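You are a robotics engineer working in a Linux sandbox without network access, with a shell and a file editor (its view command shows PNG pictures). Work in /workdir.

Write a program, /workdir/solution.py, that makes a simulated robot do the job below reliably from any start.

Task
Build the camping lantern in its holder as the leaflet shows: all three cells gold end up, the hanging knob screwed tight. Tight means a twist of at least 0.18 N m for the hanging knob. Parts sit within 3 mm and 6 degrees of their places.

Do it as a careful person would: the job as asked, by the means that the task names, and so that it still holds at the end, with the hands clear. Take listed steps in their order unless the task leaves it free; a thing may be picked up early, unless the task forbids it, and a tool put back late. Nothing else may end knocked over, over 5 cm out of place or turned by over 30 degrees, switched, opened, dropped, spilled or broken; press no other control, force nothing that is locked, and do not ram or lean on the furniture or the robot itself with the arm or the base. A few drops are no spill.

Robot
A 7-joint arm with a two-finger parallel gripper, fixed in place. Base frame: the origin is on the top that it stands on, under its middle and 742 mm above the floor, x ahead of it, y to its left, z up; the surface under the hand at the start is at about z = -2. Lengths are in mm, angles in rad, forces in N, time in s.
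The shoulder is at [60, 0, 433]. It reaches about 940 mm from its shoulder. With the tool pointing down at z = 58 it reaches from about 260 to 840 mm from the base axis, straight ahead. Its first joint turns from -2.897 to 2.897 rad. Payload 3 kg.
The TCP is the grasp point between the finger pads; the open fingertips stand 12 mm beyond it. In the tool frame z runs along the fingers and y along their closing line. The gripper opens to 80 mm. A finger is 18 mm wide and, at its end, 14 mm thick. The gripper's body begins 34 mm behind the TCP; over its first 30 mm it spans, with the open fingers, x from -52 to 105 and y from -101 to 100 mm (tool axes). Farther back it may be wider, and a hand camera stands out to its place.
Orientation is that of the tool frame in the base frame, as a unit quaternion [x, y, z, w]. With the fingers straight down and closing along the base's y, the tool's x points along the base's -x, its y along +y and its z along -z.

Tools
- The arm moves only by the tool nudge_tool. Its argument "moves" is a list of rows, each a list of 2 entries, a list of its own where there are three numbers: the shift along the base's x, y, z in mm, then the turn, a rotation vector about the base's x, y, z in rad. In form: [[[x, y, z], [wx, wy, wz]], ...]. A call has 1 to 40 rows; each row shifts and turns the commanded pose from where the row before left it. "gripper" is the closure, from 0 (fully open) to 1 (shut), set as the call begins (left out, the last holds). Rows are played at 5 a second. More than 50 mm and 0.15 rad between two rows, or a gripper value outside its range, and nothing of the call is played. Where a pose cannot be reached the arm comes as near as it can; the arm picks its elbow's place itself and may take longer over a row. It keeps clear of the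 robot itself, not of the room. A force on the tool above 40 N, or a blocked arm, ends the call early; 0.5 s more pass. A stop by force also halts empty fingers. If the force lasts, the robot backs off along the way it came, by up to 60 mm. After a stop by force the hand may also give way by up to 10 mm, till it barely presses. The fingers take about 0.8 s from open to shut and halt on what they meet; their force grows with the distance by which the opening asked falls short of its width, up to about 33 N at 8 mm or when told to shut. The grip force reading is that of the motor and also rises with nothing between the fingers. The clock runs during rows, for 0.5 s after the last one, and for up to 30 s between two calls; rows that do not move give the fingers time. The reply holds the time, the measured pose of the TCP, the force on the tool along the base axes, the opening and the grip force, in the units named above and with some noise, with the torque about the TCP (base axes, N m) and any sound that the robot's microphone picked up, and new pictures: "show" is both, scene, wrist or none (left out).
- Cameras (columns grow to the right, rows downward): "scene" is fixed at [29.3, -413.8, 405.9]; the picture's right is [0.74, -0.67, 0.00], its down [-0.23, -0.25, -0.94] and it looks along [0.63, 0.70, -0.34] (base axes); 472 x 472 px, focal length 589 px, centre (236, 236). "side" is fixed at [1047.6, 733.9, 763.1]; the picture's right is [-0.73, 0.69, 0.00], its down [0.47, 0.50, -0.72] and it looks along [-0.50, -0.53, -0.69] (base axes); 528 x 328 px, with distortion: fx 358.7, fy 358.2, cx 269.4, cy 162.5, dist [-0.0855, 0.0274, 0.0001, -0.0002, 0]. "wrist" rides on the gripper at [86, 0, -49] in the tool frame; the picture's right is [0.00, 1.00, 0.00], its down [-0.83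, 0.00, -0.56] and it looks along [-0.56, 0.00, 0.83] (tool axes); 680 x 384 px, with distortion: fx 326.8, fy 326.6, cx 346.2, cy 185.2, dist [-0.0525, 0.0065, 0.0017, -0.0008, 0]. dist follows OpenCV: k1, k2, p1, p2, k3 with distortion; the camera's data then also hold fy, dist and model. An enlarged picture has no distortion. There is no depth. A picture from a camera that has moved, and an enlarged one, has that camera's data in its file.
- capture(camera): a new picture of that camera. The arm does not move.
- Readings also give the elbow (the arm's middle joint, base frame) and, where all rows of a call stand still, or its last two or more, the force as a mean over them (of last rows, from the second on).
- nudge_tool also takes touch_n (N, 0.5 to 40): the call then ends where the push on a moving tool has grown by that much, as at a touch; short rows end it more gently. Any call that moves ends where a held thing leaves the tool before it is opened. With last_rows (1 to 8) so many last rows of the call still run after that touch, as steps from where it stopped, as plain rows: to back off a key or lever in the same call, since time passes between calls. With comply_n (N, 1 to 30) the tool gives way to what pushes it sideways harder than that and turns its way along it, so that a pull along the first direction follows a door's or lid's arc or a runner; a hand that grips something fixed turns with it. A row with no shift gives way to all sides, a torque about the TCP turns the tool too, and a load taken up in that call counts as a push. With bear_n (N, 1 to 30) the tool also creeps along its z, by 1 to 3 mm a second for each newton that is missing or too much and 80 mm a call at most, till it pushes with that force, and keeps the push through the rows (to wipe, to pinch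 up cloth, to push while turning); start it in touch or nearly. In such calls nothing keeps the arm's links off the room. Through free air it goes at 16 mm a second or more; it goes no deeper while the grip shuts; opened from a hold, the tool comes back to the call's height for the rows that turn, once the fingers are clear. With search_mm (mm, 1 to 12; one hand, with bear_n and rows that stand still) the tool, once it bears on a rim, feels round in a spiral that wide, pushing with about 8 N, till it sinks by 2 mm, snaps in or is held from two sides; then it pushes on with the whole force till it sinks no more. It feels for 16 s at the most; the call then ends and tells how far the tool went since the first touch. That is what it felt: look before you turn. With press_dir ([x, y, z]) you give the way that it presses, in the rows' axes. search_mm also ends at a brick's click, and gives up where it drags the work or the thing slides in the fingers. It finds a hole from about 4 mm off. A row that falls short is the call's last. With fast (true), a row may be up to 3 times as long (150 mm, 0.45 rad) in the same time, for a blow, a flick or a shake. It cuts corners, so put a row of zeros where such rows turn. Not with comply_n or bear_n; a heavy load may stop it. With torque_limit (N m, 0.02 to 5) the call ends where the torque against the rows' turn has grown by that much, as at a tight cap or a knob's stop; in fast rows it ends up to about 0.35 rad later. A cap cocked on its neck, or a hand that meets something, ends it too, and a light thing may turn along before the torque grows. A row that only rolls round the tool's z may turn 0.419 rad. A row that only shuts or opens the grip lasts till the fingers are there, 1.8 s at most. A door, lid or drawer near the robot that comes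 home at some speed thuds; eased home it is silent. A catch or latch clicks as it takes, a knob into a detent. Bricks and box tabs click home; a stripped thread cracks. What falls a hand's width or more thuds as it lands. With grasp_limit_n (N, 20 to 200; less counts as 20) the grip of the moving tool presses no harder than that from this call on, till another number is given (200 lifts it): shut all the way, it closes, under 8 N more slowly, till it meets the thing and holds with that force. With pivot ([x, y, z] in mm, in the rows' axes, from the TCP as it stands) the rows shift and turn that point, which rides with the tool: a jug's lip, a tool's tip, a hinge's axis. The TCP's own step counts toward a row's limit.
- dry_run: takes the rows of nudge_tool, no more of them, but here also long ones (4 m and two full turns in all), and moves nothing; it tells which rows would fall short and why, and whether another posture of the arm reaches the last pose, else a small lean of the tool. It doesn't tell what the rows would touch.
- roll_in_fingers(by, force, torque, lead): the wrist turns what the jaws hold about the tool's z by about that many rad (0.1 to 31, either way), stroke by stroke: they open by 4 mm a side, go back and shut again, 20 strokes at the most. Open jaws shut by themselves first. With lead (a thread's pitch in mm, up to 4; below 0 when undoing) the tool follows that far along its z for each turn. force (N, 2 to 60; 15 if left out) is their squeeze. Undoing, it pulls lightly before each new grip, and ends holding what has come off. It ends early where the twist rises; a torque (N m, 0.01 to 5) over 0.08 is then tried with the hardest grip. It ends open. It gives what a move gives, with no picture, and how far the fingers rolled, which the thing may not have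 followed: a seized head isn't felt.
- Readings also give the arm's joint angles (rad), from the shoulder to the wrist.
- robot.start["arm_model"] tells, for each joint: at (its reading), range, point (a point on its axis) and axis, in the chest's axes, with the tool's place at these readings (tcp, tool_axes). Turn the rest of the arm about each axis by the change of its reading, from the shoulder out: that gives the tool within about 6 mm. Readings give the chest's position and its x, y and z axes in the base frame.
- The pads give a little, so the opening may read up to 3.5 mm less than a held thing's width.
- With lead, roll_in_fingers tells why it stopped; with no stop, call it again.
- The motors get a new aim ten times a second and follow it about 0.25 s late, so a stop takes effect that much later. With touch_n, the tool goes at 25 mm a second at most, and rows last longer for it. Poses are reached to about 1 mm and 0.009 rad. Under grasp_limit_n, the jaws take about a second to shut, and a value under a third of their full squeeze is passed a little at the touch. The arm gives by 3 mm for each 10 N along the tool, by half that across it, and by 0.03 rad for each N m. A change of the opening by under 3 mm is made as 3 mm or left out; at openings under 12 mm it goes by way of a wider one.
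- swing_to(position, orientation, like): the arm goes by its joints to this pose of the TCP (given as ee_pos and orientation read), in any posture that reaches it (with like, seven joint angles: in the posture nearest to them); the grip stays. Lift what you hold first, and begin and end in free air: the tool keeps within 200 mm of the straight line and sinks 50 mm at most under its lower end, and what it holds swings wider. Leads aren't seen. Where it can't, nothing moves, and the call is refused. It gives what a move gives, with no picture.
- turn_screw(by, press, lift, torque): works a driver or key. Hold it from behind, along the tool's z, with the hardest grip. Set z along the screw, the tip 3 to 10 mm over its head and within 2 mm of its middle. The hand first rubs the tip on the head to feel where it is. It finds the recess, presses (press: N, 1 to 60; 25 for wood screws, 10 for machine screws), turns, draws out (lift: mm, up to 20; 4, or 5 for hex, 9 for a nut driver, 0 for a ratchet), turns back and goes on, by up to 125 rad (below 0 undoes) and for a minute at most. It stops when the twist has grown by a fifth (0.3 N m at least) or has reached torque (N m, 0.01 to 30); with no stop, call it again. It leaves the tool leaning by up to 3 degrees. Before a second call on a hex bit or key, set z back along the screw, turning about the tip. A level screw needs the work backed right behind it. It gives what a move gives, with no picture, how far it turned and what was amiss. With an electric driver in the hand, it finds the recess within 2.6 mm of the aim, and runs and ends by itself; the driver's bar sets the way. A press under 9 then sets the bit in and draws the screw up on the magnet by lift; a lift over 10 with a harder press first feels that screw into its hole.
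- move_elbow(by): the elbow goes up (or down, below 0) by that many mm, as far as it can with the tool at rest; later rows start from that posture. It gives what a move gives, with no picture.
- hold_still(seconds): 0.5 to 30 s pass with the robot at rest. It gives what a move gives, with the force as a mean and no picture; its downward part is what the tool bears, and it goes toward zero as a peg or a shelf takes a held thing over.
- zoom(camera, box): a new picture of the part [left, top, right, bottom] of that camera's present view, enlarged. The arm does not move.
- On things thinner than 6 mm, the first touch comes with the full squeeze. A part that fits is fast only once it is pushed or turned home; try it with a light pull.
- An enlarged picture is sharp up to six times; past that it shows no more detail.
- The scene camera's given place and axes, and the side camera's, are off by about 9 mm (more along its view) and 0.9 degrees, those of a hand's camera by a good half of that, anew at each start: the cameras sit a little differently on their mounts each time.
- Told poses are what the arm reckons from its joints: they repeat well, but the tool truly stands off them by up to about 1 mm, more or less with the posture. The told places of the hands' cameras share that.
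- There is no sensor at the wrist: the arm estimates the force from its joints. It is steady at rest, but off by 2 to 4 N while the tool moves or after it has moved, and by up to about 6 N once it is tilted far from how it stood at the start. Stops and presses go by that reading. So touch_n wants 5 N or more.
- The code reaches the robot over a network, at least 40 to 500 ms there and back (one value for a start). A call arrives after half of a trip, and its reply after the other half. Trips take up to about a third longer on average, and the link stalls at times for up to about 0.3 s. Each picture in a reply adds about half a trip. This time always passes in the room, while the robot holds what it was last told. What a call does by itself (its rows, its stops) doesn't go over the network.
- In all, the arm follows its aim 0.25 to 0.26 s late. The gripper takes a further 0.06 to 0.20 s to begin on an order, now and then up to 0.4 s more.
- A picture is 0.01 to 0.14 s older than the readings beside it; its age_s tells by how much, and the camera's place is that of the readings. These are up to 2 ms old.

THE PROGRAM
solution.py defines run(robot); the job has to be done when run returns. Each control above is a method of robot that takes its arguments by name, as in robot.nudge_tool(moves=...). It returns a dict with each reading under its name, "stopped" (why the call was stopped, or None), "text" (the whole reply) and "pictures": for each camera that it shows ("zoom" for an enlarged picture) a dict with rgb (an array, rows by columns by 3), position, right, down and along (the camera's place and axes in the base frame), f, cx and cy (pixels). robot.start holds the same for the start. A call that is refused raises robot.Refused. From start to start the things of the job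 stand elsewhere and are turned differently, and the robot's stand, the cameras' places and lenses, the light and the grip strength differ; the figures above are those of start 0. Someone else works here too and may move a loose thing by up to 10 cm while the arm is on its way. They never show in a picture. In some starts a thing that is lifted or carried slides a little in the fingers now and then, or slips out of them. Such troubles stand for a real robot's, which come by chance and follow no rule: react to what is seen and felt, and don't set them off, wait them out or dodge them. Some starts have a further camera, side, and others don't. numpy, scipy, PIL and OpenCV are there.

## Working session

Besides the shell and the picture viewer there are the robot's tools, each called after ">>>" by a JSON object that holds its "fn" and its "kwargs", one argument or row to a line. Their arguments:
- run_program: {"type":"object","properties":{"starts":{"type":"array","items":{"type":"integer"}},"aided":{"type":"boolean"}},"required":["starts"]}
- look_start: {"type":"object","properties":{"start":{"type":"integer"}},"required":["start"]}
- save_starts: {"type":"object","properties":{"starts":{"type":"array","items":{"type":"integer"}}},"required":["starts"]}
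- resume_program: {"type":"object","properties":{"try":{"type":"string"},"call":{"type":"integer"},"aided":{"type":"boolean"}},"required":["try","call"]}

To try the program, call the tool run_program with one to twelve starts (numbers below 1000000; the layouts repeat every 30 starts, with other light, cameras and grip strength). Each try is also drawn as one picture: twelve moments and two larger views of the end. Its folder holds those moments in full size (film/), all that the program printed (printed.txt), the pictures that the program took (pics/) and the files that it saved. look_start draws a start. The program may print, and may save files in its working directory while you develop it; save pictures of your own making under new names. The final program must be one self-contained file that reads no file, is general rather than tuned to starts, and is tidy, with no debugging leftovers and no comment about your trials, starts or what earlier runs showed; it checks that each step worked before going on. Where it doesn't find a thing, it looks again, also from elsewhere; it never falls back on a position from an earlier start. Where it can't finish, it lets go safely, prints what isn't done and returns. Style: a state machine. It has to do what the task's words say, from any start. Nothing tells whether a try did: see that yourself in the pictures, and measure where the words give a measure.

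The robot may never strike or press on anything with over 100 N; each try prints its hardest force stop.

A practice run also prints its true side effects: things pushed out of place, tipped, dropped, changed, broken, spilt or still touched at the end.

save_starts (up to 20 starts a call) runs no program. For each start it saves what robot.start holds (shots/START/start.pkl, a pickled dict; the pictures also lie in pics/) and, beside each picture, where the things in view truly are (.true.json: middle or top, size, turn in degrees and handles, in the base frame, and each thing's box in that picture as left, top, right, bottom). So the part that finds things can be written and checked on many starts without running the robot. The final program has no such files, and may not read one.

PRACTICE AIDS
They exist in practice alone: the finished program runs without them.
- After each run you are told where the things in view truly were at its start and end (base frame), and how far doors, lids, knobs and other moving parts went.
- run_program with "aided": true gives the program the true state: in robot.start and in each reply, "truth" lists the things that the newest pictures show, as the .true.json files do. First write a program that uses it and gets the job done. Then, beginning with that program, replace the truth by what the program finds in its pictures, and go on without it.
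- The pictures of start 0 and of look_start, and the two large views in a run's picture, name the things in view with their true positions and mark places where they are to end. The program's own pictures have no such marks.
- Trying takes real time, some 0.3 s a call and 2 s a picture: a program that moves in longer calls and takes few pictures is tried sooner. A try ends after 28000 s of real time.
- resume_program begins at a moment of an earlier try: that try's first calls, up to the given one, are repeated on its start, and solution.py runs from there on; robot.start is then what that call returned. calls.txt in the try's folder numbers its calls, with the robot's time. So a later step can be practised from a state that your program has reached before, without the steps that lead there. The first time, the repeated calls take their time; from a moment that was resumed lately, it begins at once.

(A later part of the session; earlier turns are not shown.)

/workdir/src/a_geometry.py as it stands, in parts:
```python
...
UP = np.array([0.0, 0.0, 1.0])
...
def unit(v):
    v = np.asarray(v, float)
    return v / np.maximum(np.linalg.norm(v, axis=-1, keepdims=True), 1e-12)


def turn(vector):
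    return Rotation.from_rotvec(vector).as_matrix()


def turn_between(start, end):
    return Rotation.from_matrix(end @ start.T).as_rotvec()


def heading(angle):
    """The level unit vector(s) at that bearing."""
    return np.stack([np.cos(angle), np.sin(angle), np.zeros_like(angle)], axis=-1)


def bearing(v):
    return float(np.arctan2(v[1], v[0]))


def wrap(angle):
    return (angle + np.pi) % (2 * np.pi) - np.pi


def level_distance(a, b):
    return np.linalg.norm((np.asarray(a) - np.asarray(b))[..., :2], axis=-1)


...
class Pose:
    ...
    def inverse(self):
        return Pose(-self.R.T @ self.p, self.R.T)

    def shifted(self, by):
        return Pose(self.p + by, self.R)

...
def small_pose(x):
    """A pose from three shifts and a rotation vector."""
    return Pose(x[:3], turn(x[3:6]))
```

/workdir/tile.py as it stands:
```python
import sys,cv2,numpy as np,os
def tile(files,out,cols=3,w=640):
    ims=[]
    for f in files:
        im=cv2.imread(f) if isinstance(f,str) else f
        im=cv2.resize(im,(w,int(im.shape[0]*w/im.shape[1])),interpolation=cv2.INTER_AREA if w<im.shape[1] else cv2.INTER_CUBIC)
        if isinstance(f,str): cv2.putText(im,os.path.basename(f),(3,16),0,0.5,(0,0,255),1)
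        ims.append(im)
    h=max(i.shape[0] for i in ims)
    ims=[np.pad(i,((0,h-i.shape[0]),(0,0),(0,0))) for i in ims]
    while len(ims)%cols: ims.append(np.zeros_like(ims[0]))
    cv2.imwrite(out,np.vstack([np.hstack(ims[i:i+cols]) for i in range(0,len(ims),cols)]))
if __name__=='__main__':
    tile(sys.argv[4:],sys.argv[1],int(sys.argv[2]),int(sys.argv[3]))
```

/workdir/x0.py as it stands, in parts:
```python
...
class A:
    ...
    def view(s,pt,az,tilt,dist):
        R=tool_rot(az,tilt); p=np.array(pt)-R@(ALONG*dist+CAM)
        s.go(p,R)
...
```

View /tmp/a.png

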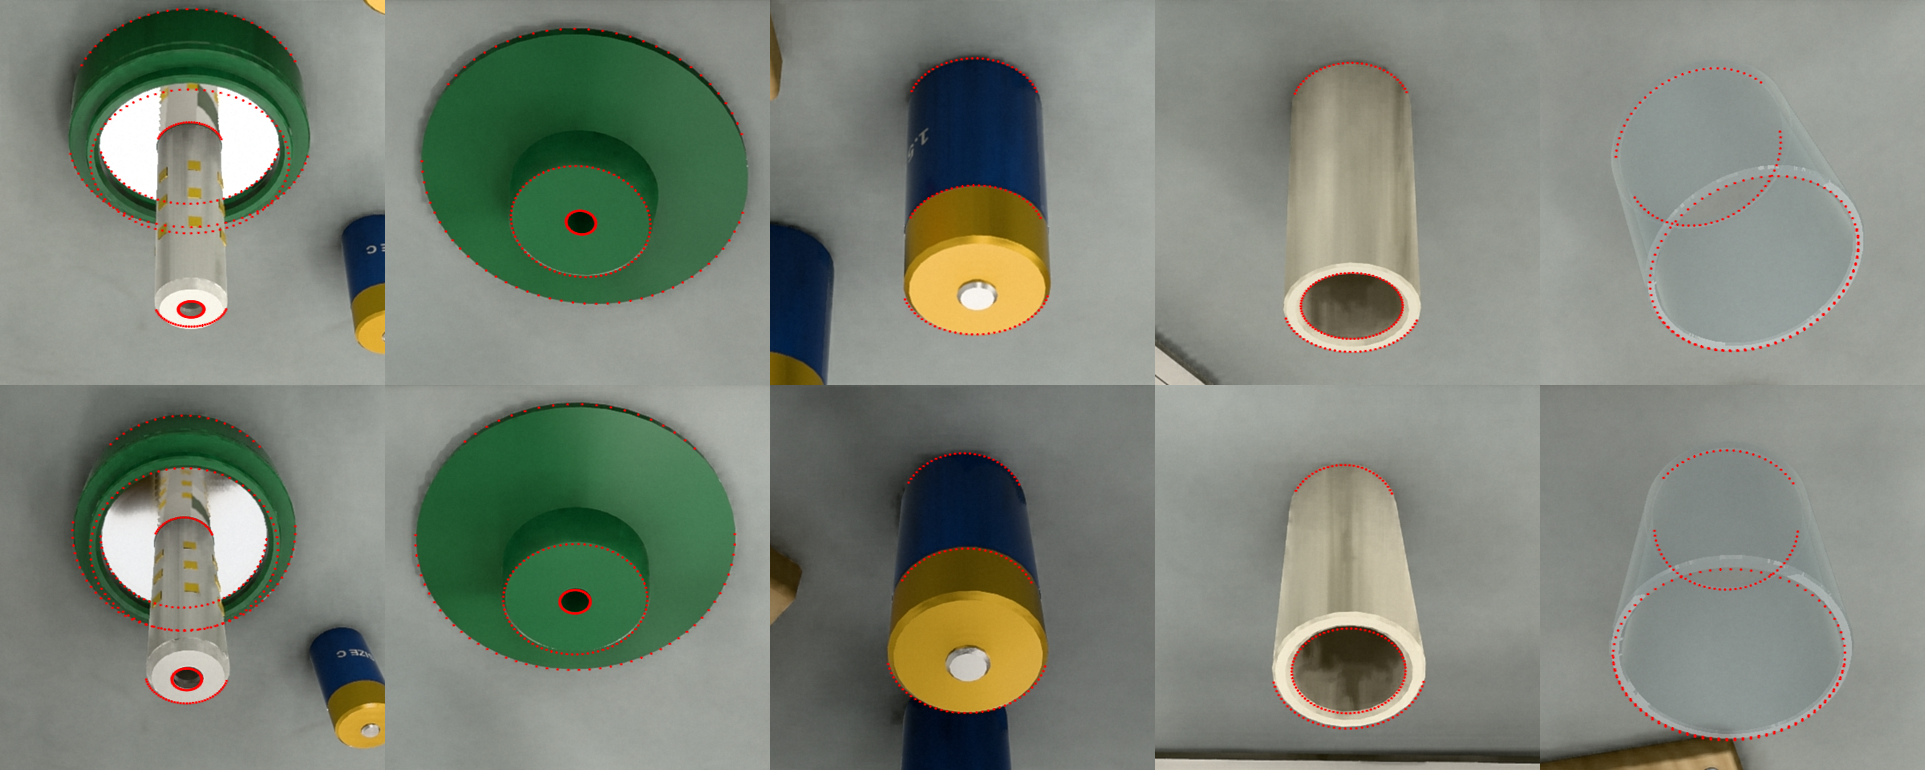

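```bash
cd /workdir
cat > src/b_kinematics.py <<'E'
# ---------------------------------------------------------------- kinematics

def tool_rotation(azimuth, lean):
    """Fingers down, leaning toward `azimuth`; the camera is behind, low for a positive lean."""
    return turn(UP * azimuth) @ turn([0, np.pi - lean, 0])


class Kinematics:
    """Forward and inverse kinematics from the arm's own model, for many postures at once."""

    def __init__(self, start):
        model = start["arm_model"]
        chest = Pose(start["chest position"], np.array(start["chest axes"]).T)
        self.zero = np.array(model["at"])
        self.low, self.high = np.array(model["range"]).T
        self.points = chest(model["point"])
        self.axes = unit(np.array(model["axis"]) @ chest.R.T)
        self.tool = chest @ Pose(model["tcp"], np.array(model["tool_axes"]).T)
        self.shoulder = self.points[0]

    def forward(self, q):
        """The tool's place and axes, and each joint's place and axis, for each row of q."""
        q = np.atleast_2d(q)
        R, shift = np.tile(np.eye(3), (len(q), 1, 1)), np.zeros((len(q), 3))
        points, axes = [], []
        for point, axis, angle in zip(self.points, self.axes, (q - self.zero).T):
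            points.append(R @ point + shift)
            axes.append(R @ axis)
            R = R @ turn(angle[:, None] * axis)
            shift = points[-1] - R @ point
        return R @ self.tool.p + shift, R @ self.tool.R, np.stack(points, 1), np.stack(axes, 1)

    def easy_postures(self, p, R):
        """Elbow-up postures that roughly face the given tool poses."""
        wrist = p - 200 * R[:, :, 2] - self.shoulder
        q = np.tile([0, 0.4, 0, 2.0, 0, 0.9, 0], (len(p), 1))
        q[:, 0] = np.arctan2(wrist[:, 1], wrist[:, 0])
        middle = (self.low[6] + self.high[6]) / 2
        q[:, 6] = middle + wrap(q[:, 0] - np.arctan2(-R[:, 0, 1], R[:, 1, 1]) - middle)
        return q

    def solve(self, poses, near=None):
        """Postures for the poses, and their strain (infinite where a pose is out of reach)."""
        p, R = np.array([pose.p for pose in poses]), np.array([pose.R for pose in poses])
        low, high = self.low + 0.04, self.high - 0.04
        q = np.clip(self.easy_postures(p, R) if near is None else near, low, high)
        for step in range(40):
            at, facing, points, axes = self.forward(q)
            twist = Rotation.from_matrix(R @ facing.transpose(0, 2, 1)).as_rotvec()
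            error = np.hstack([(p - at) / 300, twist])
            Jt = np.concatenate([np.cross(axes, at[:, None] - points) / 300, axes], axis=2)
            J = Jt.transpose(0, 2, 1)
            ease = np.clip(-0.15 * self.strain(q)[1], -0.1, 0.1) * (step < 30)
            rest = error[..., None] - J @ ease[..., None]
            change = ease + (Jt @ np.linalg.solve(J @ Jt + 1e-3 * np.eye(6), rest))[..., 0]
            change /= np.maximum(1, np.abs(change).max(axis=1, keepdims=True) / 0.3)
            q = np.clip(q + change, low, high)
        return q, np.where(np.linalg.norm(error, axis=1) < 0.002, self.strain(q)[0], np.inf)

    def strain(self, q):
        """How awkward postures are, and the slope of that: a swung elbow, joints near their ends."""
        weight = np.array([0, 0, 1.0, 0, 0.15, 0, 0])
        low = self.low + [0.4, 0.4, 0.4, 0.8, 0.4, 0.6, 0.5]
        high = self.high - [0.4, 0.3, 0.4, 0.25, 0.4, 0.4, 0.5]
        beyond = q - np.clip(q, low, high)
        return (weight * q ** 2 + 5 * beyond ** 2).sum(axis=1), 2 * (weight * q + 5 * beyond)


E
cat src/a_geometry.py src/b_kinematics.py - > solution.py <<'E'
def run(robot):
    np.set_printoptions(suppress=True,precision=2,linewidth=200)
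    K=Kinematics(robot.start)
    def pose(r): return Pose(r['ee_pos'],Rotation.from_quat(r['orientation']).as_matrix())
    b=np.array([192,536,300.]); az0=bearing(b-K.shoulder)
    for az,lean in [(0,0.7),(2.1,0.7),(-2.1,0.7),(3.14,0.7),(1.2,0.7),(0,0)]:
        P=Pose(b,tool_rotation(az0+az,lean))
        q,c=K.solve([P])
        try: r=robot.swing_to(position=P.p.tolist(),orientation=Rotation.from_matrix(P.R).as_quat().tolist(),like=q[0].tolist())
        except robot.Refused as e: print('refused',e); continue
        print('swing',q[0],c,np.array(r['joint angles']),pose(r).p-P.p,r['time'],r['stopped'])
        if az in(2.1,) or lean==0:
            for d,n in [([0,0,0],1)]*2+[([0,0,-2],2)]*4+[([0.3,0,0],1)]*6+[([-0.3,0,0],1)]*6+[([0,0,-1],5)]*3+[([0,0,0],3)]*2:
                r=robot.nudge_tool(moves=[[d,[0,0,0]]]*n); P=P.shifted(np.array(d)*n)
                print('  ',d,n,pose(r).p-P.p,turn_between(P.R,pose(r).R)*1000,r['ft_force'])
E
```

```text
(no output)
```

>>> {"fn": "run_program", "kwargs": {
  "starts": [9],
  "aided": true
}}

```text
start 9: the program ran to its end; ended at 57 s after 52 calls; force stops 0; side effects: none; picture: runs/006_start9/film.png
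truly, at the start (base frame, mm): large cell middle [80.0, 612.0, 21.0], turned 117.0 degrees; large cell middle [134.0, 807.0, 21.0], turned -54.0 degrees; large cell middle [124.0, 655.0, 21.0], turned 108.0 degrees; lamp deck middle [193.0, 727.0, 41.0], turned 12.0 degrees; diffuser tube middle [326.0, 446.0, 29.0], turned -133.0 degrees; lantern globe middle [115.0, 351.0, 31.0], turned -163.0 degrees; lantern hood middle [243.0, 321.0, 6.0], turned 74.0 degrees; hanging knob middle [49.0, 555.0, 13.0], turned 163.0 degrees; lantern base middle [192.0, 536.0, 89.0], turned -85.0 degrees; lantern leaflet middle [514.0, 531.0, 128.0], turned -85.0 degrees
truly, at the end (base frame, mm): large cell middle [80.0, 612.0, 21.0], turned 117.0 degrees; large cell middle [134.0, 807.0, 21.0], turned -54.0 degrees; large cell middle [124.0, 655.0, 21.0], turned 108.0 degrees; lamp deck middle [193.0, 727.0, 41.0], turned 12.0 degrees; diffuser tube middle [326.0, 446.0, 29.0], turned -133.0 degrees; lantern globe middle [115.0, 351.0, 31.0], turned -163.0 degrees; lantern hood middle [243.0, 321.0, 6.0], turned 74.0 degrees; hanging knob middle [49.0, 555.0, 13.0], turned 163.0 degrees; lantern base middle [192.0, 536.0, 89.0], turned -85.0 degrees; lantern leaflet middle [514.0, 531.0, 128.0], turned -85.0 degrees
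0.92 -2.67  0.79] [-0.8, -0.5, -1.3]
   [-0.3, 0, 0] 1 [-0.5  0.3 -0.6] [ 0.92 -2.67  0.79] [-0.8, -0.3, -1.1]
   [-0.3, 0, 0] 1 [-0.1  0.3 -0.5] [ 0.92 -2.67  0.79] [-0.9, -0.4, -0.9]
   [0, 0, -1] 5 [-0.3  0.1  0.2] [ 0.92 -2.67  0.79] [-0.7, -0.9, -1.9]
   [0, 0, -1] 5 [-0.4  0.2  0.2] [ 2.51 -0.54  0.01] [0.4, -1.5, -0.8]
   [0, 0, -1] 5 [-0.4  0.3  0.3] [ 0.92 -2.67  0.79] [-0.4, -0.6, 0.4]
   [0, 0, 0] 3 [-0.4  0.3  0.4] [ 0.92 -2.67  0.79] [-0.5, -0.4, 0.4]
   [0, 0, 0] 3 [-0.4  0.3  0.4] [ 0.92 -2.67  0.79] [-0.6, -0.8, 0.4]
refused it found no way there; nothing moved
swing [ 1.33  0.61  0.    1.52  0.    1.72 -3.14] [0.] [ 1.27  0.61  0.07  1.51 -0.03  1.72 -3.12] [0.7 0.  0.1] 29.7 None
swing [ 1.16  0.19  0.03  2.25  1.02  0.82 -2.11] [0.16] [ 1.14  0.19  0.04  2.25  1.02  0.82 -2.1 ] [ 0.8 -0.3  0.4] 31.9 None
swing [ 1.33  0.19 -0.    2.2  -0.    0.76 -0.  ] [0.] [ 1.37  0.19 -0.04  2.2   0.02  0.76 -0.02] [0.3 0.2 0.2] 35.5 None
   [0, 0, 0] 1 [0.3 0.2 0.1] [3.49 5.28 3.55] [-0.6, -1.2, -0.4]
   [0, 0, 0] 1 [0.3 0.2 0.1] [3.49 5.28 3.55] [-0.5, -1.3, -0.4]
   [0, 0, -2] 2 [0.3 0.2 0.4] [3.49 5.28 3.55] [-0.7, -1.4, -1.0]
   [0, 0, -2] 2 [0.4 0.  0.1] [3.49 5.28 3.55] [0.5, -0.9, -0.2]
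   [0, 0, -2] 2 [0.2 0.1 0.1] [3.49 5.28 3.55] [0.2, 0.0, -0.6]
   [0, 0, -2] 2 [ 0.4  0.2 -0.1] [3.49 5.28 3.55] [0.3, -0.4, 0.8]
   [0.3, 0, 0] 1 [0.1 0.1 0.2] [3.49 5.28 3.55] [0.0, -0.6, 0.9]
   [0.3, 0, 0] 1 [-0.2  0.1  0.2] [3.49 5.28 3.55] [0.2, -0.4, 0.9]
   [0.3, 0, 0] 1 [0.5 0.5 0. ] [3.49 5.28 3.55] [-0.4, -0.4, 0.2]
   [0.3, 0, 0] 1 [0.1 0.5 0. ] [3.49 5.28 3.55] [-0.4, -0.3, 0.3]
   [0.3, 0, 0] 1 [-0.2  0.5  0. ] [3.49 5.28 3.55] [-0.4, -0.3, 0.1]
   [0.3, 0, 0] 1 [-0.5  0.5  0. ] [3.49 5.28 3.55] [-0.4, -0.4, 0.3]
   [-0.3, 0, 0] 1 [-0.2  0.5  0. ] [3.49 5.28 3.55] [-0.2, -0.6, 0.2]
   [-0.3, 0, 0] 1 [0.1 0.5 0. ] [3.49 5.28 3.55] [-0.1, -0.5, 0.4]
   [-0.3, 0, 0] 1 [0.5 0.5 0. ] [3.49 5.28 3.55] [-0.3, -0.5, 0.4]
   [-0.3, 0, 0] 1 [-0.3  0.2  0. ] [3.49 5.28 3.55] [-0.3, -1.3, -0.1]
   [-0.3, 0, 0] 1 [ 0.7  0.1 -0.1] [3.49 5.28 3.55] [-0.5, -1.1, -0.9]
   [-0.3, 0, 0] 1 [-0.2 -0.1 -0.1] [3.49 5.28 3.55] [0.7, -1.0, 0.3]
   [0, 0, -1] 5 [-0.2 -0.1 -0.1] [3.49 5.28 3.55] [0.7, 0.4, -1.2]
   [0, 0, -1] 5 [-0.3 -0.1  0. ] [3.49 5.28 3.55] [0.1, 0.8, 0.3]
   [0, 0, -1] 5 [-0.4  0.2  0.3] [3.49 5.28 3.55] [0.5, 0.4, -0.8]
   [0, 0, 0] 3 [-0.4  0.1  0.3] [3.49 5.28 3.55] [0.8, 0.2, -0.5]
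   [0, 0, 0] 3 [-0.4  0.1  0.3] [3.49 5.28 3.55] [0.6, 0.3, -0.8]
```

```bash
cd /workdir && head -30 runs/006*/printed.txt
```

```text
swing [ 1.33  0.17  0.    2.6  -0.   -0.33 -0.  ] [0.63] [ 1.32  0.17  0.02  2.6   0.02 -0.33 -0.02] [-0.5  0.6  0.5] 2.4 None
swing [ 1.13  0.43  0.03  1.83  0.51  1.4  -2.5 ] [0.04] [ 1.15  0.43  0.02  1.84  0.52  1.4  -2.5 ] [-0.4  0.1 -0.6] 6.5 None
   [0, 0, 0] 1 [-0.3  0.1 -0.6] [ 0.92 -2.67  0.79] [-0.4, 0.3, -1.5]
   [0, 0, 0] 1 [-0.3  0.1 -0.6] [ 0.92 -2.67  0.79] [-0.3, 0.1, -1.8]
   [0, 0, -2] 2 [ 0.5  0.  -0.2] [ 0.92 -2.67  0.79] [0.3, -0.4, -0.3]
   [0, 0, -2] 2 [-0.2  0.3  0. ] [ 0.92 -2.67  0.79] [-1.1, -0.1, -0.4]
   [0, 0, -2] 2 [-0.1  0.1  0.5] [ 0.92 -2.67  0.79] [-0.1, -0.9, -0.5]
   [0, 0, -2] 2 [-0.1  0.3 -0.5] [ 0.65 -0.81  0.69] [-0.7, -0.4, -0.3]
   [0.3, 0, 0] 1 [-0.4  0.3 -0.4] [ 0.92 -2.67  0.79] [-0.6, -0.6, -0.2]
   [0.3, 0, 0] 1 [-0.7  0.3 -0.4] [ 0.92 -2.67  0.79] [-0.8, -0.5, -0.2]
   [0.3, 0, 0] 1 [-0.   0.2 -0.3] [ 0.92 -2.67  0.79] [-0.2, -0.3, -0.1]
   [0.3, 0, 0] 1 [-0.4  0.1 -0.4] [ 0.92 -2.67  0.79] [-0.1, -0.4, -0.2]
   [0.3, 0, 0] 1 [-0.7  0.2 -0.3] [ 0.92 -2.67  0.79] [-0.2, -0.4, -0.3]
   [0.3, 0, 0] 1 [ 0.3 -0.4 -0.5] [ 0.92 -2.67  0.79] [-0.2, 1.2, -0.5]
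   [-0.3, 0, 0] 1 [ 0.6 -0.3 -0.4] [ 0.92 -2.67  0.79] [-0.3, 1.0, -0.5]
   [-0.3, 0, 0] 1 [-0.5  0.3 -0.4] [ 0.92 -2.67  0.79] [-1.1, -0.4, -1.2]
   [-0.3, 0, 0] 1 [-0.1  0.3 -0.4] [ 0.92 -2.67  0.79] [-0.8, -0.3, -1.1]
   [-0.3, 0, 0] 1 [ 0.2  0.3 -0.4] [ 0.92 -2.67  0.79] [-0.8, -0.5, -1.3]
   [-0.3, 0, 0] 1 [-0.5  0.3 -0.6] [ 0.92 -2.67  0.79] [-0.8, -0.3, -1.1]
   [-0.3, 0, 0] 1 [-0.1  0.3 -0.5] [ 0.92 -2.67  0.79] [-0.9, -0.4, -0.9]
   [0, 0, -1] 5 [-0.3  0.1  0.2] [ 0.92 -2.67  0.79] [-0.7, -0.9, -1.9]
   [0, 0, -1] 5 [-0.4  0.2  0.2] [ 2.51 -0.54  0.01] [0.4, -1.5, -0.8]
   [0, 0, -1] 5 [-0.4  0.3  0.3] [ 0.92 -2.67  0.79] [-0.4, -0.6, 0.4]
   [0, 0, 0] 3 [-0.4  0.3  0.4] [ 0.92 -2.67  0.79] [-0.5, -0.4, 0.4]
   [0, 0, 0] 3 [-0.4  0.3  0.4] [ 0.92 -2.67  0.79] [-0.6, -0.8, 0.4]
refused it found no way there; nothing moved
swing [ 1.33  0.61  0.    1.52  0.    1.72 -3.14] [0.] [ 1.27  0.61  0.07  1.51 -0.03  1.72 -3.12] [0.7 0.  0.1] 29.7 None
swing [ 1.16  0.19  0.03  2.25  1.02  0.82 -2.11] [0.16] [ 1.14  0.19  0.04  2.25  1.02  0.82 -2.1 ] [ 0.8 -0.3  0.4] 31.9 None
swing [ 1.33  0.19 -0.    2.2  -0.    0.76 -0.  ] [0.] [ 1.37  0.19 -0.04  2.2   0.02  0.76 -0.02] [0.3 0.2 0.2] 35.5 None
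   [0, 0, 0] 1 [0.3 0.2 0.1] [3.49 5.28 3.55] [-0.6, -1.2, -0.4]
```

```bash
cd /workdir
cat > src/c_parts.py <<'E'
# ---------------------------------------------------------------- the parts

# Colour keys: weights of red, green and blue that fall by about 1 across an edge, going outward.
GREEN = np.array([-1, 1, 0]) / 25
BLUE = np.array([-1, 0, 1]) / 30
GOLD = np.array([1, 0, -1]) / 70
IVORY = np.array([1.15, 0.15, -0.85]) / 16
GLASS = np.array([-1, 0.2, 0.95]) / 7
DARK = -np.ones(3) / 150
SHADE = -np.ones(3) / 60

BASE_HEIGHT, BASE_RADIUS = 54.0, 40.0
WELL_RADIUS, WELL_OFFSET = 13.55, 21.0
ROD_HEIGHT, ROD_RADIUS = 175.0, 3.0


@dataclass
class Rim:
    """A circular edge. Only its `side` counts: +1 where its wall faces the eye, -1 where not."""
    radius: float
    z: float
    key: np.ndarray
    side: int = 0
    count: int = 72
    centre: tuple = (0.0, 0.0, 0.0)
    lobes: int = 0
    swell: float = 0.0

    def trace(self, eye):
        angle = np.arange(self.count) * 2 * np.pi / self.count
        out = heading(angle)
        radius = self.radius + self.swell * np.cos(self.lobes * angle)
        slope = -self.swell * self.lobes * np.sin(self.lobes * angle) / self.radius
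        points = self.centre + radius[:, None] * out + self.z * UP
        along = unit(np.cross(UP, out) + slope[:, None] * out)
        keep = self.side * ((eye - points) * out).sum(axis=1) >= 0
        return points[keep], along[keep], out[keep]


@dataclass
class Wall:
    """The two silhouette lines of a cylinder."""
    radius: float
    low: float
    high: float
    key: np.ndarray
    count: int = 16

    def trace(self, eye):
        distance = np.hypot(eye[0], eye[1])
        if distance < self.radius + 0.12 * abs(eye[2]):
            return (np.zeros((0, 3)),) * 3
        out = heading(bearing(eye) + np.repeat([1, -1], self.count) * np.arccos(self.radius / distance))
        z = np.tile(np.linspace(self.low, self.high, self.count), 2)
        return self.radius * out + z[:, None] * UP, np.tile(UP, (len(z), 1)), out


@dataclass(eq=False)
class Shape:
    """A thing as upright cylinders (radius, low, high) and the edges that show in a picture."""
    name: str
    solids: list
    edges: list

    def outline(self, eye):
        """Points, tangents, outward directions, keys and edge numbers, as seen from `eye`."""
        traces = [edge.trace(eye) for edge in self.edges]
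        points, along, out = (np.vstack(column) for column in zip(*traces))
        number = np.repeat(np.arange(len(traces)), [len(trace[0]) for trace in traces])
        keys = np.array([edge.key for edge in self.edges])[number]
        seen = ~hidden(points, eye, self.solids)
        return points[seen], along[seen], out[seen], keys[seen], number[seen]


@dataclass(eq=False)
class Kind(Shape):
    """A kind of loose part; its origin is the middle of its underside."""
    width: float        # between the pads
    grip: float         # height of the pads' middle
    lean: float         # of the hand, when it fits the part
    entry: float        # height of the underside over the table when it meets its guide
    seat: float         # the same, when it is home

    @property
    def radius(self):
        return max(solid[0] for solid in self.solids)

    @property
    def height(self):
        return max(solid[2] for solid in self.solids)


def hidden(points, eye, solids, slack=0.9):
    """Which of the points have one of the upright cylinders between them and the eye."""
    ray = eye - points
    rise = np.where(np.abs(ray[:, 2]) < 1e-6, 1e-6, ray[:, 2])
    nearest = -(points * ray)[:, :2].sum(axis=1) / np.maximum((ray[:, :2] ** 2).sum(axis=1), 1e-9)
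    blocked = np.zeros(len(points), bool)
    for radius, low, high in solids:
        ends = np.sort((np.array([[low + slack], [high - slack]]) - points[:, 2]) / rise, axis=0)
        first, last = np.clip(ends, 0, 1)
        closest = points + np.clip(nearest, first, last)[:, None] * ray
        blocked |= (last > first) & (np.hypot(closest[:, 0], closest[:, 1]) < radius - slack)
    return blocked


WELLS = WELL_OFFSET * heading(np.arange(3) * 2 * np.pi / 3)

BASE = Shape("lantern base", [(BASE_RADIUS, 0, BASE_HEIGHT), (ROD_RADIUS + 1.5, 0, ROD_HEIGHT)],
             [Rim(BASE_RADIUS, BASE_HEIGHT, GREEN, -1, 120), Rim(BASE_RADIUS, BASE_HEIGHT, -SHADE, 1, 60)]
             + [Rim(WELL_RADIUS, BASE_HEIGHT, SHADE, 0, 48, well) for well in WELLS])

CELL = Kind("cell", [(13, 0, 48.5)],
            [Rim(13, 0.5, BLUE, 1), Wall(13, 3, 32, BLUE), Rim(13, 35.5, GOLD, 1),
             Wall(13, 37, 46, GOLD, 6), Rim(13, 47.3, GOLD, -1)],
            width=26, grip=44, lean=0.7, entry=BASE_HEIGHT, seat=19)
DECK = Kind("lamp deck", [(40, 0, 21), (34, 0, 26), (10.4, 0, 90.3)],
            [Rim(40, 0.4, GREEN, 1, 120), Wall(40, 3, 18, GREEN, 6), Rim(40, 20.8, GREEN, -1, 120),
             Rim(10.35, 88.4, -SHADE, -1, 40), Rim(3.7, 90.3, DARK, 0, 24)],
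            width=20.5, grip=86.5, lean=0, entry=ROD_HEIGHT - 15, seat=BASE_HEIGHT)
DIFFUSER = Kind("diffuser tube", [(14.9, 0, 66.6)],
                [Rim(14.85, 0.5, IVORY, 1), Wall(14.85, 4, 62, IVORY, 24), Rim(14.85, 66.2, IVORY, -1),
                 Rim(11.2, 66.0, SHADE, 0, 48)],
                width=29.5, grip=65, lean=0, entry=144, seat=75)
GLOBE = Kind("globe", [(29, 0, 70)],
             [Rim(29, 0.3, GLASS, 1, 100), Wall(29, 4, 66, GLASS, 24), Rim(29, 69.8, GLASS, -1, 100)],
             width=58, grip=66, lean=0, entry=80, seat=75)
HOOD = Kind("hood", [(42, 0, 3), (27, 0, 6), (17.3, 0, 20.2)],
            [Rim(42, 0.4, GREEN, 1, 120), Rim(42, 3, GREEN, -1, 120), Rim(3.7, 20.2, SHADE, 0, 32)],
            width=34.4, grip=18, lean=0, entry=ROD_HEIGHT, seat=145)
KNOB = Kind("hanging knob", [(9, 0, 5), (14, 4.5, 16), (9, 16, 34)],
            [Rim(14.9, 4.8, DARK, 1, 100, lobes=10, swell=0.6),
             Rim(14.9, 15.2, DARK, -1, 100, lobes=10, swell=0.6)],
            width=30.3, grip=13, lean=0, entry=ROD_HEIGHT, seat=165)

ORDER = [CELL, CELL, CELL, DECK, DIFFUSER, GLOBE, HOOD, KNOB]


E
cat > src/d_vision.py <<'E'
# ---------------------------------------------------------------- vision

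class View:
    """A picture with its camera; `mount` is how the camera truly sits against its told place."""

    def __init__(self, picture, mount=None):
        self.rgb = np.asarray(picture["rgb"], np.float32)
        self.f = picture["f"]
        self.centre = np.array([picture["cx"], picture["cy"]]) - 0.5
        u, _, vt = np.linalg.svd(np.column_stack([picture["right"], picture["down"], picture["along"]]))
        self.told = Pose(picture["position"], u @ vt)
        self.pose = self.told if mount is None else self.told @ mount
        self.clear = np.zeros(self.rgb.shape[:2], np.uint8)
        self.clear[3:-3, 3:-3] = 1

    def pixels(self, local):
        """Where points that are given in the camera's frame show."""
        return self.f * local[..., :2] / np.maximum(local[..., 2:], 1.0) + self.centre

    def project(self, points):
        return self.pixels(self.pose.inverse()(points))

    def cover(self, corners):
        """Marks what lies behind a convex body as unseen."""
        hull = cv2.convexHull(np.clip(self.project(corners), -2e4, 2e4).astype(np.int32))
        cv2.fillConvexPoly(self.clear, hull, 0)

    def shows(self, pixels):
        column, row = np.moveaxis(np.round(pixels).astype(int), -1, 0)
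        rows, columns = self.clear.shape
        return self.clear[np.clip(row, 0, rows - 1), np.clip(column, 0, columns - 1)] > 0

    def colours(self, pixels, blur=0.8):
        """The colours at a table of pixel positions."""
        image = cv2.GaussianBlur(self.rgb, (0, 0), blur)
        where = np.clip(pixels, -1, 1e4).astype(np.float32)
        return cv2.remap(image, where, None, cv2.INTER_LINEAR, borderMode=cv2.BORDER_REPLICATE)


class Trace:
    """A shape's outline in a view, with the strength of the picture's edges across it."""

    def __init__(self, view, shape, local, reach):
        """`local` is the shape's pose in the camera's frame; `reach` (mm) is how far to look."""
        points, along, out, keys, number = shape.outline(local.inverse().p)
        pixels = view.pixels(local(points))
        seen = view.shows(pixels)
        self.view, self.expected = view, len(points)
        self.points, self.pixels, self.number = points[seen], pixels[seen], number[seen]
        self.scale = view.f / max(np.linalg.norm(local(points.mean(axis=0))), 1.0)
        tangent = unit(view.pixels(local(self.points + 0.1 * along[seen])) - self.pixels)
        outward = view.pixels(local(self.points + 0.1 * out[seen])) - self.pixels
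        self.normal = tangent[:, ::-1] * [1, -1]
        self.normal *= np.where((self.normal * outward).sum(axis=1) < 0, -1, 1)[:, None]
        self.step = max(0.5, reach * self.scale / 60, self.scale / 12)
        half = int(max(reach * self.scale, 3) / self.step)
        self.offsets = np.arange(-half, half + 1) * self.step
        self.strength = np.zeros((len(self.points), len(self.offsets)))
        if len(self.points):
            across = np.arange(-half - 3, half + 4)[:, None] * self.step
            line = self.pixels[:, None] + self.normal[:, None] * across
            lines = np.vstack([line + tangent[:, None] * k * self.step for k in (-3, 0, 3)])
            colour = view.colours(lines, max(0.9, self.step)).reshape(3, len(line), -1, 3).mean(axis=0)
            level = (colour * keys[seen][:, None]).sum(axis=2)
            self.strength = np.maximum(level[:, :-6] - level[:, 6:], 0) * view.shows(line[:, 3:-3])

    def shift(self, local):
        """How far (pixels) each point moves outward when the shape takes that pose."""
        return ((self.view.pixels(local(self.points)) - self.pixels) * self.normal).sum(axis=1)

    def slopes(self, place, x, spread):
        steps = np.diag(spread * 1e-3)
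        return np.column_stack([self.shift(place(x + step, self.view)) * 1e3 for step in steps])

    def peaks(self):
        """The offset (pixels) and the strength of the best edge near each point."""
        s = self.strength
        top = (s[:, 1:-1] >= s[:, :-2]) & (s[:, 1:-1] > s[:, 2:])
        near = np.exp(-(self.offsets[1:-1] / self.offsets[-1]) ** 2)
        i, k = np.arange(len(s)), (top * s[:, 1:-1] * near).argmax(axis=1) + 1
        before, at, after = s[i, k - 1], s[i, k], s[i, k + 1]
        between = np.clip(0.5 * (after - before) / np.maximum(2 * at - before - after, 1e-6), -1, 1)
        return self.offsets[k] + between * self.step, at * top[i, k - 1]


@dataclass
class Fit:
    x: np.ndarray
    match: float        # the share of the visible outline that lies on an edge
    weakest: float      # the same for the worst of the shape's edges
    seen: float         # the share of the outline that is in the picture


def align(view, shape, place, x, spread, reach):
    """Searches x +- spread for where the outline lies best; place(x, view) gives its local pose."""
    trace = Trace(view, shape, place(x, view), reach)
    if len(trace.points) < 10:
        return x
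    slopes = trace.slopes(place, x, spread) / trace.step
    evidence = trace.strength ** 2 / (trace.strength ** 2 + 0.25)
    rows, middle = np.arange(len(slopes)), len(trace.offsets) // 2
    random = np.random.default_rng(0)
    tries = random.uniform(-1, 1, (3000, len(x)))
    for size in (0.08, 0.04, 0.02, 0.01, 0.005):
        table = ndimage.gaussian_filter1d(evidence, max(0.5, 0.5 * size * middle), axis=1)
        table[:, [0, -1]] = 0
        column = np.clip(np.rint(tries @ slopes.T).astype(int) + middle, 0, 2 * middle)
        score = table[rows, column].mean(axis=1) - 0.02 * (tries ** 2).mean(axis=1)
        best = tries[np.argsort(-score)[:30]]
        first, second, third = best[random.integers(0, 30, (3, 900))]
        tries = np.vstack([best, first + 0.5 * (second - third) + random.normal(0, size, first.shape)])
    return x + best[0] * spread


def refine(views, shape, place, x, spread, reaches=(1.5, 1.0, 0.7), prior=None):
    """Moves the outline onto the nearest edges in all the views, by robust least squares."""
    prior = x if prior is None else prior
    for reach in reaches:
        traces = [Trace(view, shape, place(x, view), reach) for view in views]
        noise = np.concatenate([np.full(len(t.points), max(0.6, 0.2 * reach * t.scale)) for t in traces])
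        slopes = np.vstack([t.slopes(place, x, spread) for t in traces]) / noise[:, None]
        offset, strength = np.hstack([t.peaks() for t in traces])
        change = np.zeros(len(x))
        for _ in range(6):
            miss = offset / noise - slopes @ change
            weighted = slopes.T * np.clip(2 * strength - 0.3, 0, 1) / (1 + miss ** 2)
            change = np.linalg.solve(weighted @ slopes + 4 * np.eye(len(x)),
                                     weighted @ (offset / noise) - 4 * (x - prior) / spread)
        x = x + change * spread
    good = (np.abs(offset / noise - slopes @ change) < 3) & (strength > 0.3)
    number = np.concatenate([t.number for t in traces])
    shares = [good[number == k].mean() for k in np.unique(number) if (number == k).sum() >= 15]
    return Fit(x, good.sum() / max(len(good), 10), min(shares, default=0.0),
               len(good) / max(sum(t.expected for t in traces), 1))


def fit_pose(view, shape, pose, spread, pivot=0.0, search=True):
    """The pose near the given one at which the shape shows, and how well it does.

    `spread` holds how far it may be shifted along and turned about its own axes (0: not at all);
    it turns about the point `pivot` up its axis.
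    """
    spread = np.array(spread, float)
    free = np.eye(6)[spread > 0]
    spread = spread[spread > 0]

    def moved(x):
        return pose @ Pose(pivot * UP) @ small_pose(x @ free) @ Pose(-pivot * UP)

    def place(x, seen_by):
        return seen_by.pose.inverse() @ moved(x)

    x = np.zeros(len(spread))
    if search:
        reach = 1.2 * np.linalg.norm((spread @ free) * [1, 1, 0.5, 40, 40, 10])
        x = align(view, shape, place, x, spread, reach)
        x = align(view, shape, place, x, spread / 3, reach / 3)
    fit = refine([view], shape, place, x, spread, prior=0 * x)
    return moved(fit.x), fit


def table_grid(centre, half, pitch, z):
    steps = np.arange(-half, half + pitch, pitch)
    x, y = np.meshgrid(centre[0] + steps, centre[1] + steps)
    return np.dstack([x, y, np.full_like(x, z)])


def spot_base(view):
    """Roughly where a green drum stands on a wooden board, or None."""
    pitch = 5.0
    grid = table_grid([0, 0], 900, pitch, 0.0)
    distance = np.linalg.norm(table_grid([0, 0], 75, pitch, 0.0), axis=2)
    score = level_distance(grid, [0, 0, 0]) < 900
    for height, hues, area in ((BASE_HEIGHT - 8, (115, 175), distance < BASE_RADIUS),
                               (14, (20, 55), (distance > 52) & (distance < 72))):
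        pixels = view.project(grid + height * UP)
        hue, saturation, _ = cv2.split(cv2.cvtColor(view.colours(pixels), cv2.COLOR_RGB2HSV))
        mask = (hue > hues[0]) & (hue < hues[1]) & (saturation > 0.25) & view.shows(pixels)
        score = score * cv2.filter2D(mask.astype(np.float32), -1, area / area.sum())
    best = np.unravel_index(score.argmax(), score.shape)
    return grid[best] if score[best] > 0.25 else None


def calibrate(views, bases):
    """The camera's mount and the base's pose that explain the base's pose in each of the views."""
    spread = np.array([5, 5, 5, 0.01, 0.01, 0.01, 10, 10, 10, 0.1])

    def base(x):
        return Pose(bases[-1].p + x[6:9], turn(x[9] * UP) @ bases[-1].R)

    def place(x, view):
        return (view.told @ small_pose(x)).inverse() @ base(x)

    traces = [Trace(view, BASE, view.pose.inverse() @ seen, 1.0) for view, seen in zip(views, bases)]
    x = np.zeros(len(spread))
    for _ in range(3):
        slopes = np.vstack([t.slopes(place, x, spread) for t in traces])
        miss = np.concatenate([t.shift(place(x, t.view)) for t in traces])
        x = x - spread * np.linalg.solve(slopes.T @ slopes + 30 * np.eye(len(x)),
                                         slopes.T @ miss + 30 * x / spread)
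    fit = refine(views, BASE, place, x, spread, prior=0 * x)
    return small_pose(fit.x), base(fit.x), fit


E
cat > t_base.py <<'E'
import pickle,json,glob
for f in sorted(glob.glob('src/[a-d]_*.py')): exec(open(f).read())
from tile import tile
ims=[]
def line(im,v,P,c=(0,0,255)):
    cv2.polylines(im,[np.round(v.project(np.array(P,float))).astype(np.int32)],True,c,1,cv2.LINE_AA)
for s in range(30):
    d=pickle.load(open(f'shots/{s}/start.pkl','rb'))
    th={t['name']:t for f in glob.glob(f'shots/{s}/pics/*.true.json') for t in json.load(open(f))['things']}
    out=[]
    for c in('scene','side','wrist'):
        b=spot_base(View(d['pictures'][c]))
        out.append(None if b is None else int(level_distance(b,th['lantern base']['centre'])) if 'lantern base' in th else b[:2].tolist())
    print(s,out,'dist' in d['pictures']['scene'],end='; ')
    if s in(3,7,11,21):
      for c in('scene','side'):
        v=View(d['pictures'][c]); im=d['pictures'][c]['rgb'][:,:,::-1].copy()
        for z in (100,70): line(im,v,[[180,190,z],[-260,190,z],[-260,-190,z],[180,-190,z]])
        if 'lantern leaflet' in th:
            t=th['lantern leaflet']; P=Pose([*t['centre'][:2],t['foot_top_z'][0]],turn(UP*np.radians(t['yaw'])))
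            line(im,v,P([[-210,-96,3],[210,-96,3],[210,45,265],[-210,45,265]]))
        ims.append(im)
ims=ims[::2]
for s in (3,7,9,11):
    d=pickle.load(open(f'shots/{s}/start.pkl','rb')); p=d['pictures']['wrist']
    im=cv2.undistort(p['rgb'][:,:,::-1].copy(),np.array([[p['f'],0,p['cx']],[0,p['fy'],p['cy']],[0,0,1]]),p['dist']); v=View(p)
    for z in (100,70): line(im,v,[[180,190,z],[-60,190,z],[-60,-190,z],[180,-190,z]])
    ims.append(im[:300,:472])
tile(ims,'/tmp/a.png',4,472)
E
python3 t_base.py
```

```text
0 [9, 10, 7] False; 1 [15, 6, 6] False; 2 [12, 13, None] False; 3 [17, 6, 14] False; 4 [40, 18, 5] False; 5 [15, 7, 5] False; 6 [25, 26, 11] False; 7 [35, 19, 5] False; 8 [27, 7, 3] False; 9 [57, 15, 8] False; 10 [19, 21, 4] False; 11 [[505.0, 305.0], [490.0, 300.0], [470.0, 300.0]] False; 12 [60, 40, 15] False; 13 [27, 10, 5] False; 14 [[355.0, 470.0], [330.0, 490.0], None] False; 15 [30, 5, 8] False; 16 [5, 10, 11] False; 17 [26, 6, None] False; 18 [32, 7, 3] False; 19 [16, 20, 4] False; 20 [[590.0, 230.0], [605.0, 245.0], [595.0, 230.0]] False; 21 [17, 17, 8] False; 22 [43, 2, None] False; 23 [40, 35, None] False; 24 [12, 42, 10] False; 25 [40, 21, 30] False; 26 [18, 9, 29] False; 27 [14, 8, 11] False; 28 [51, 16, 6] False; 29 [34, 14, 12] False; 
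```

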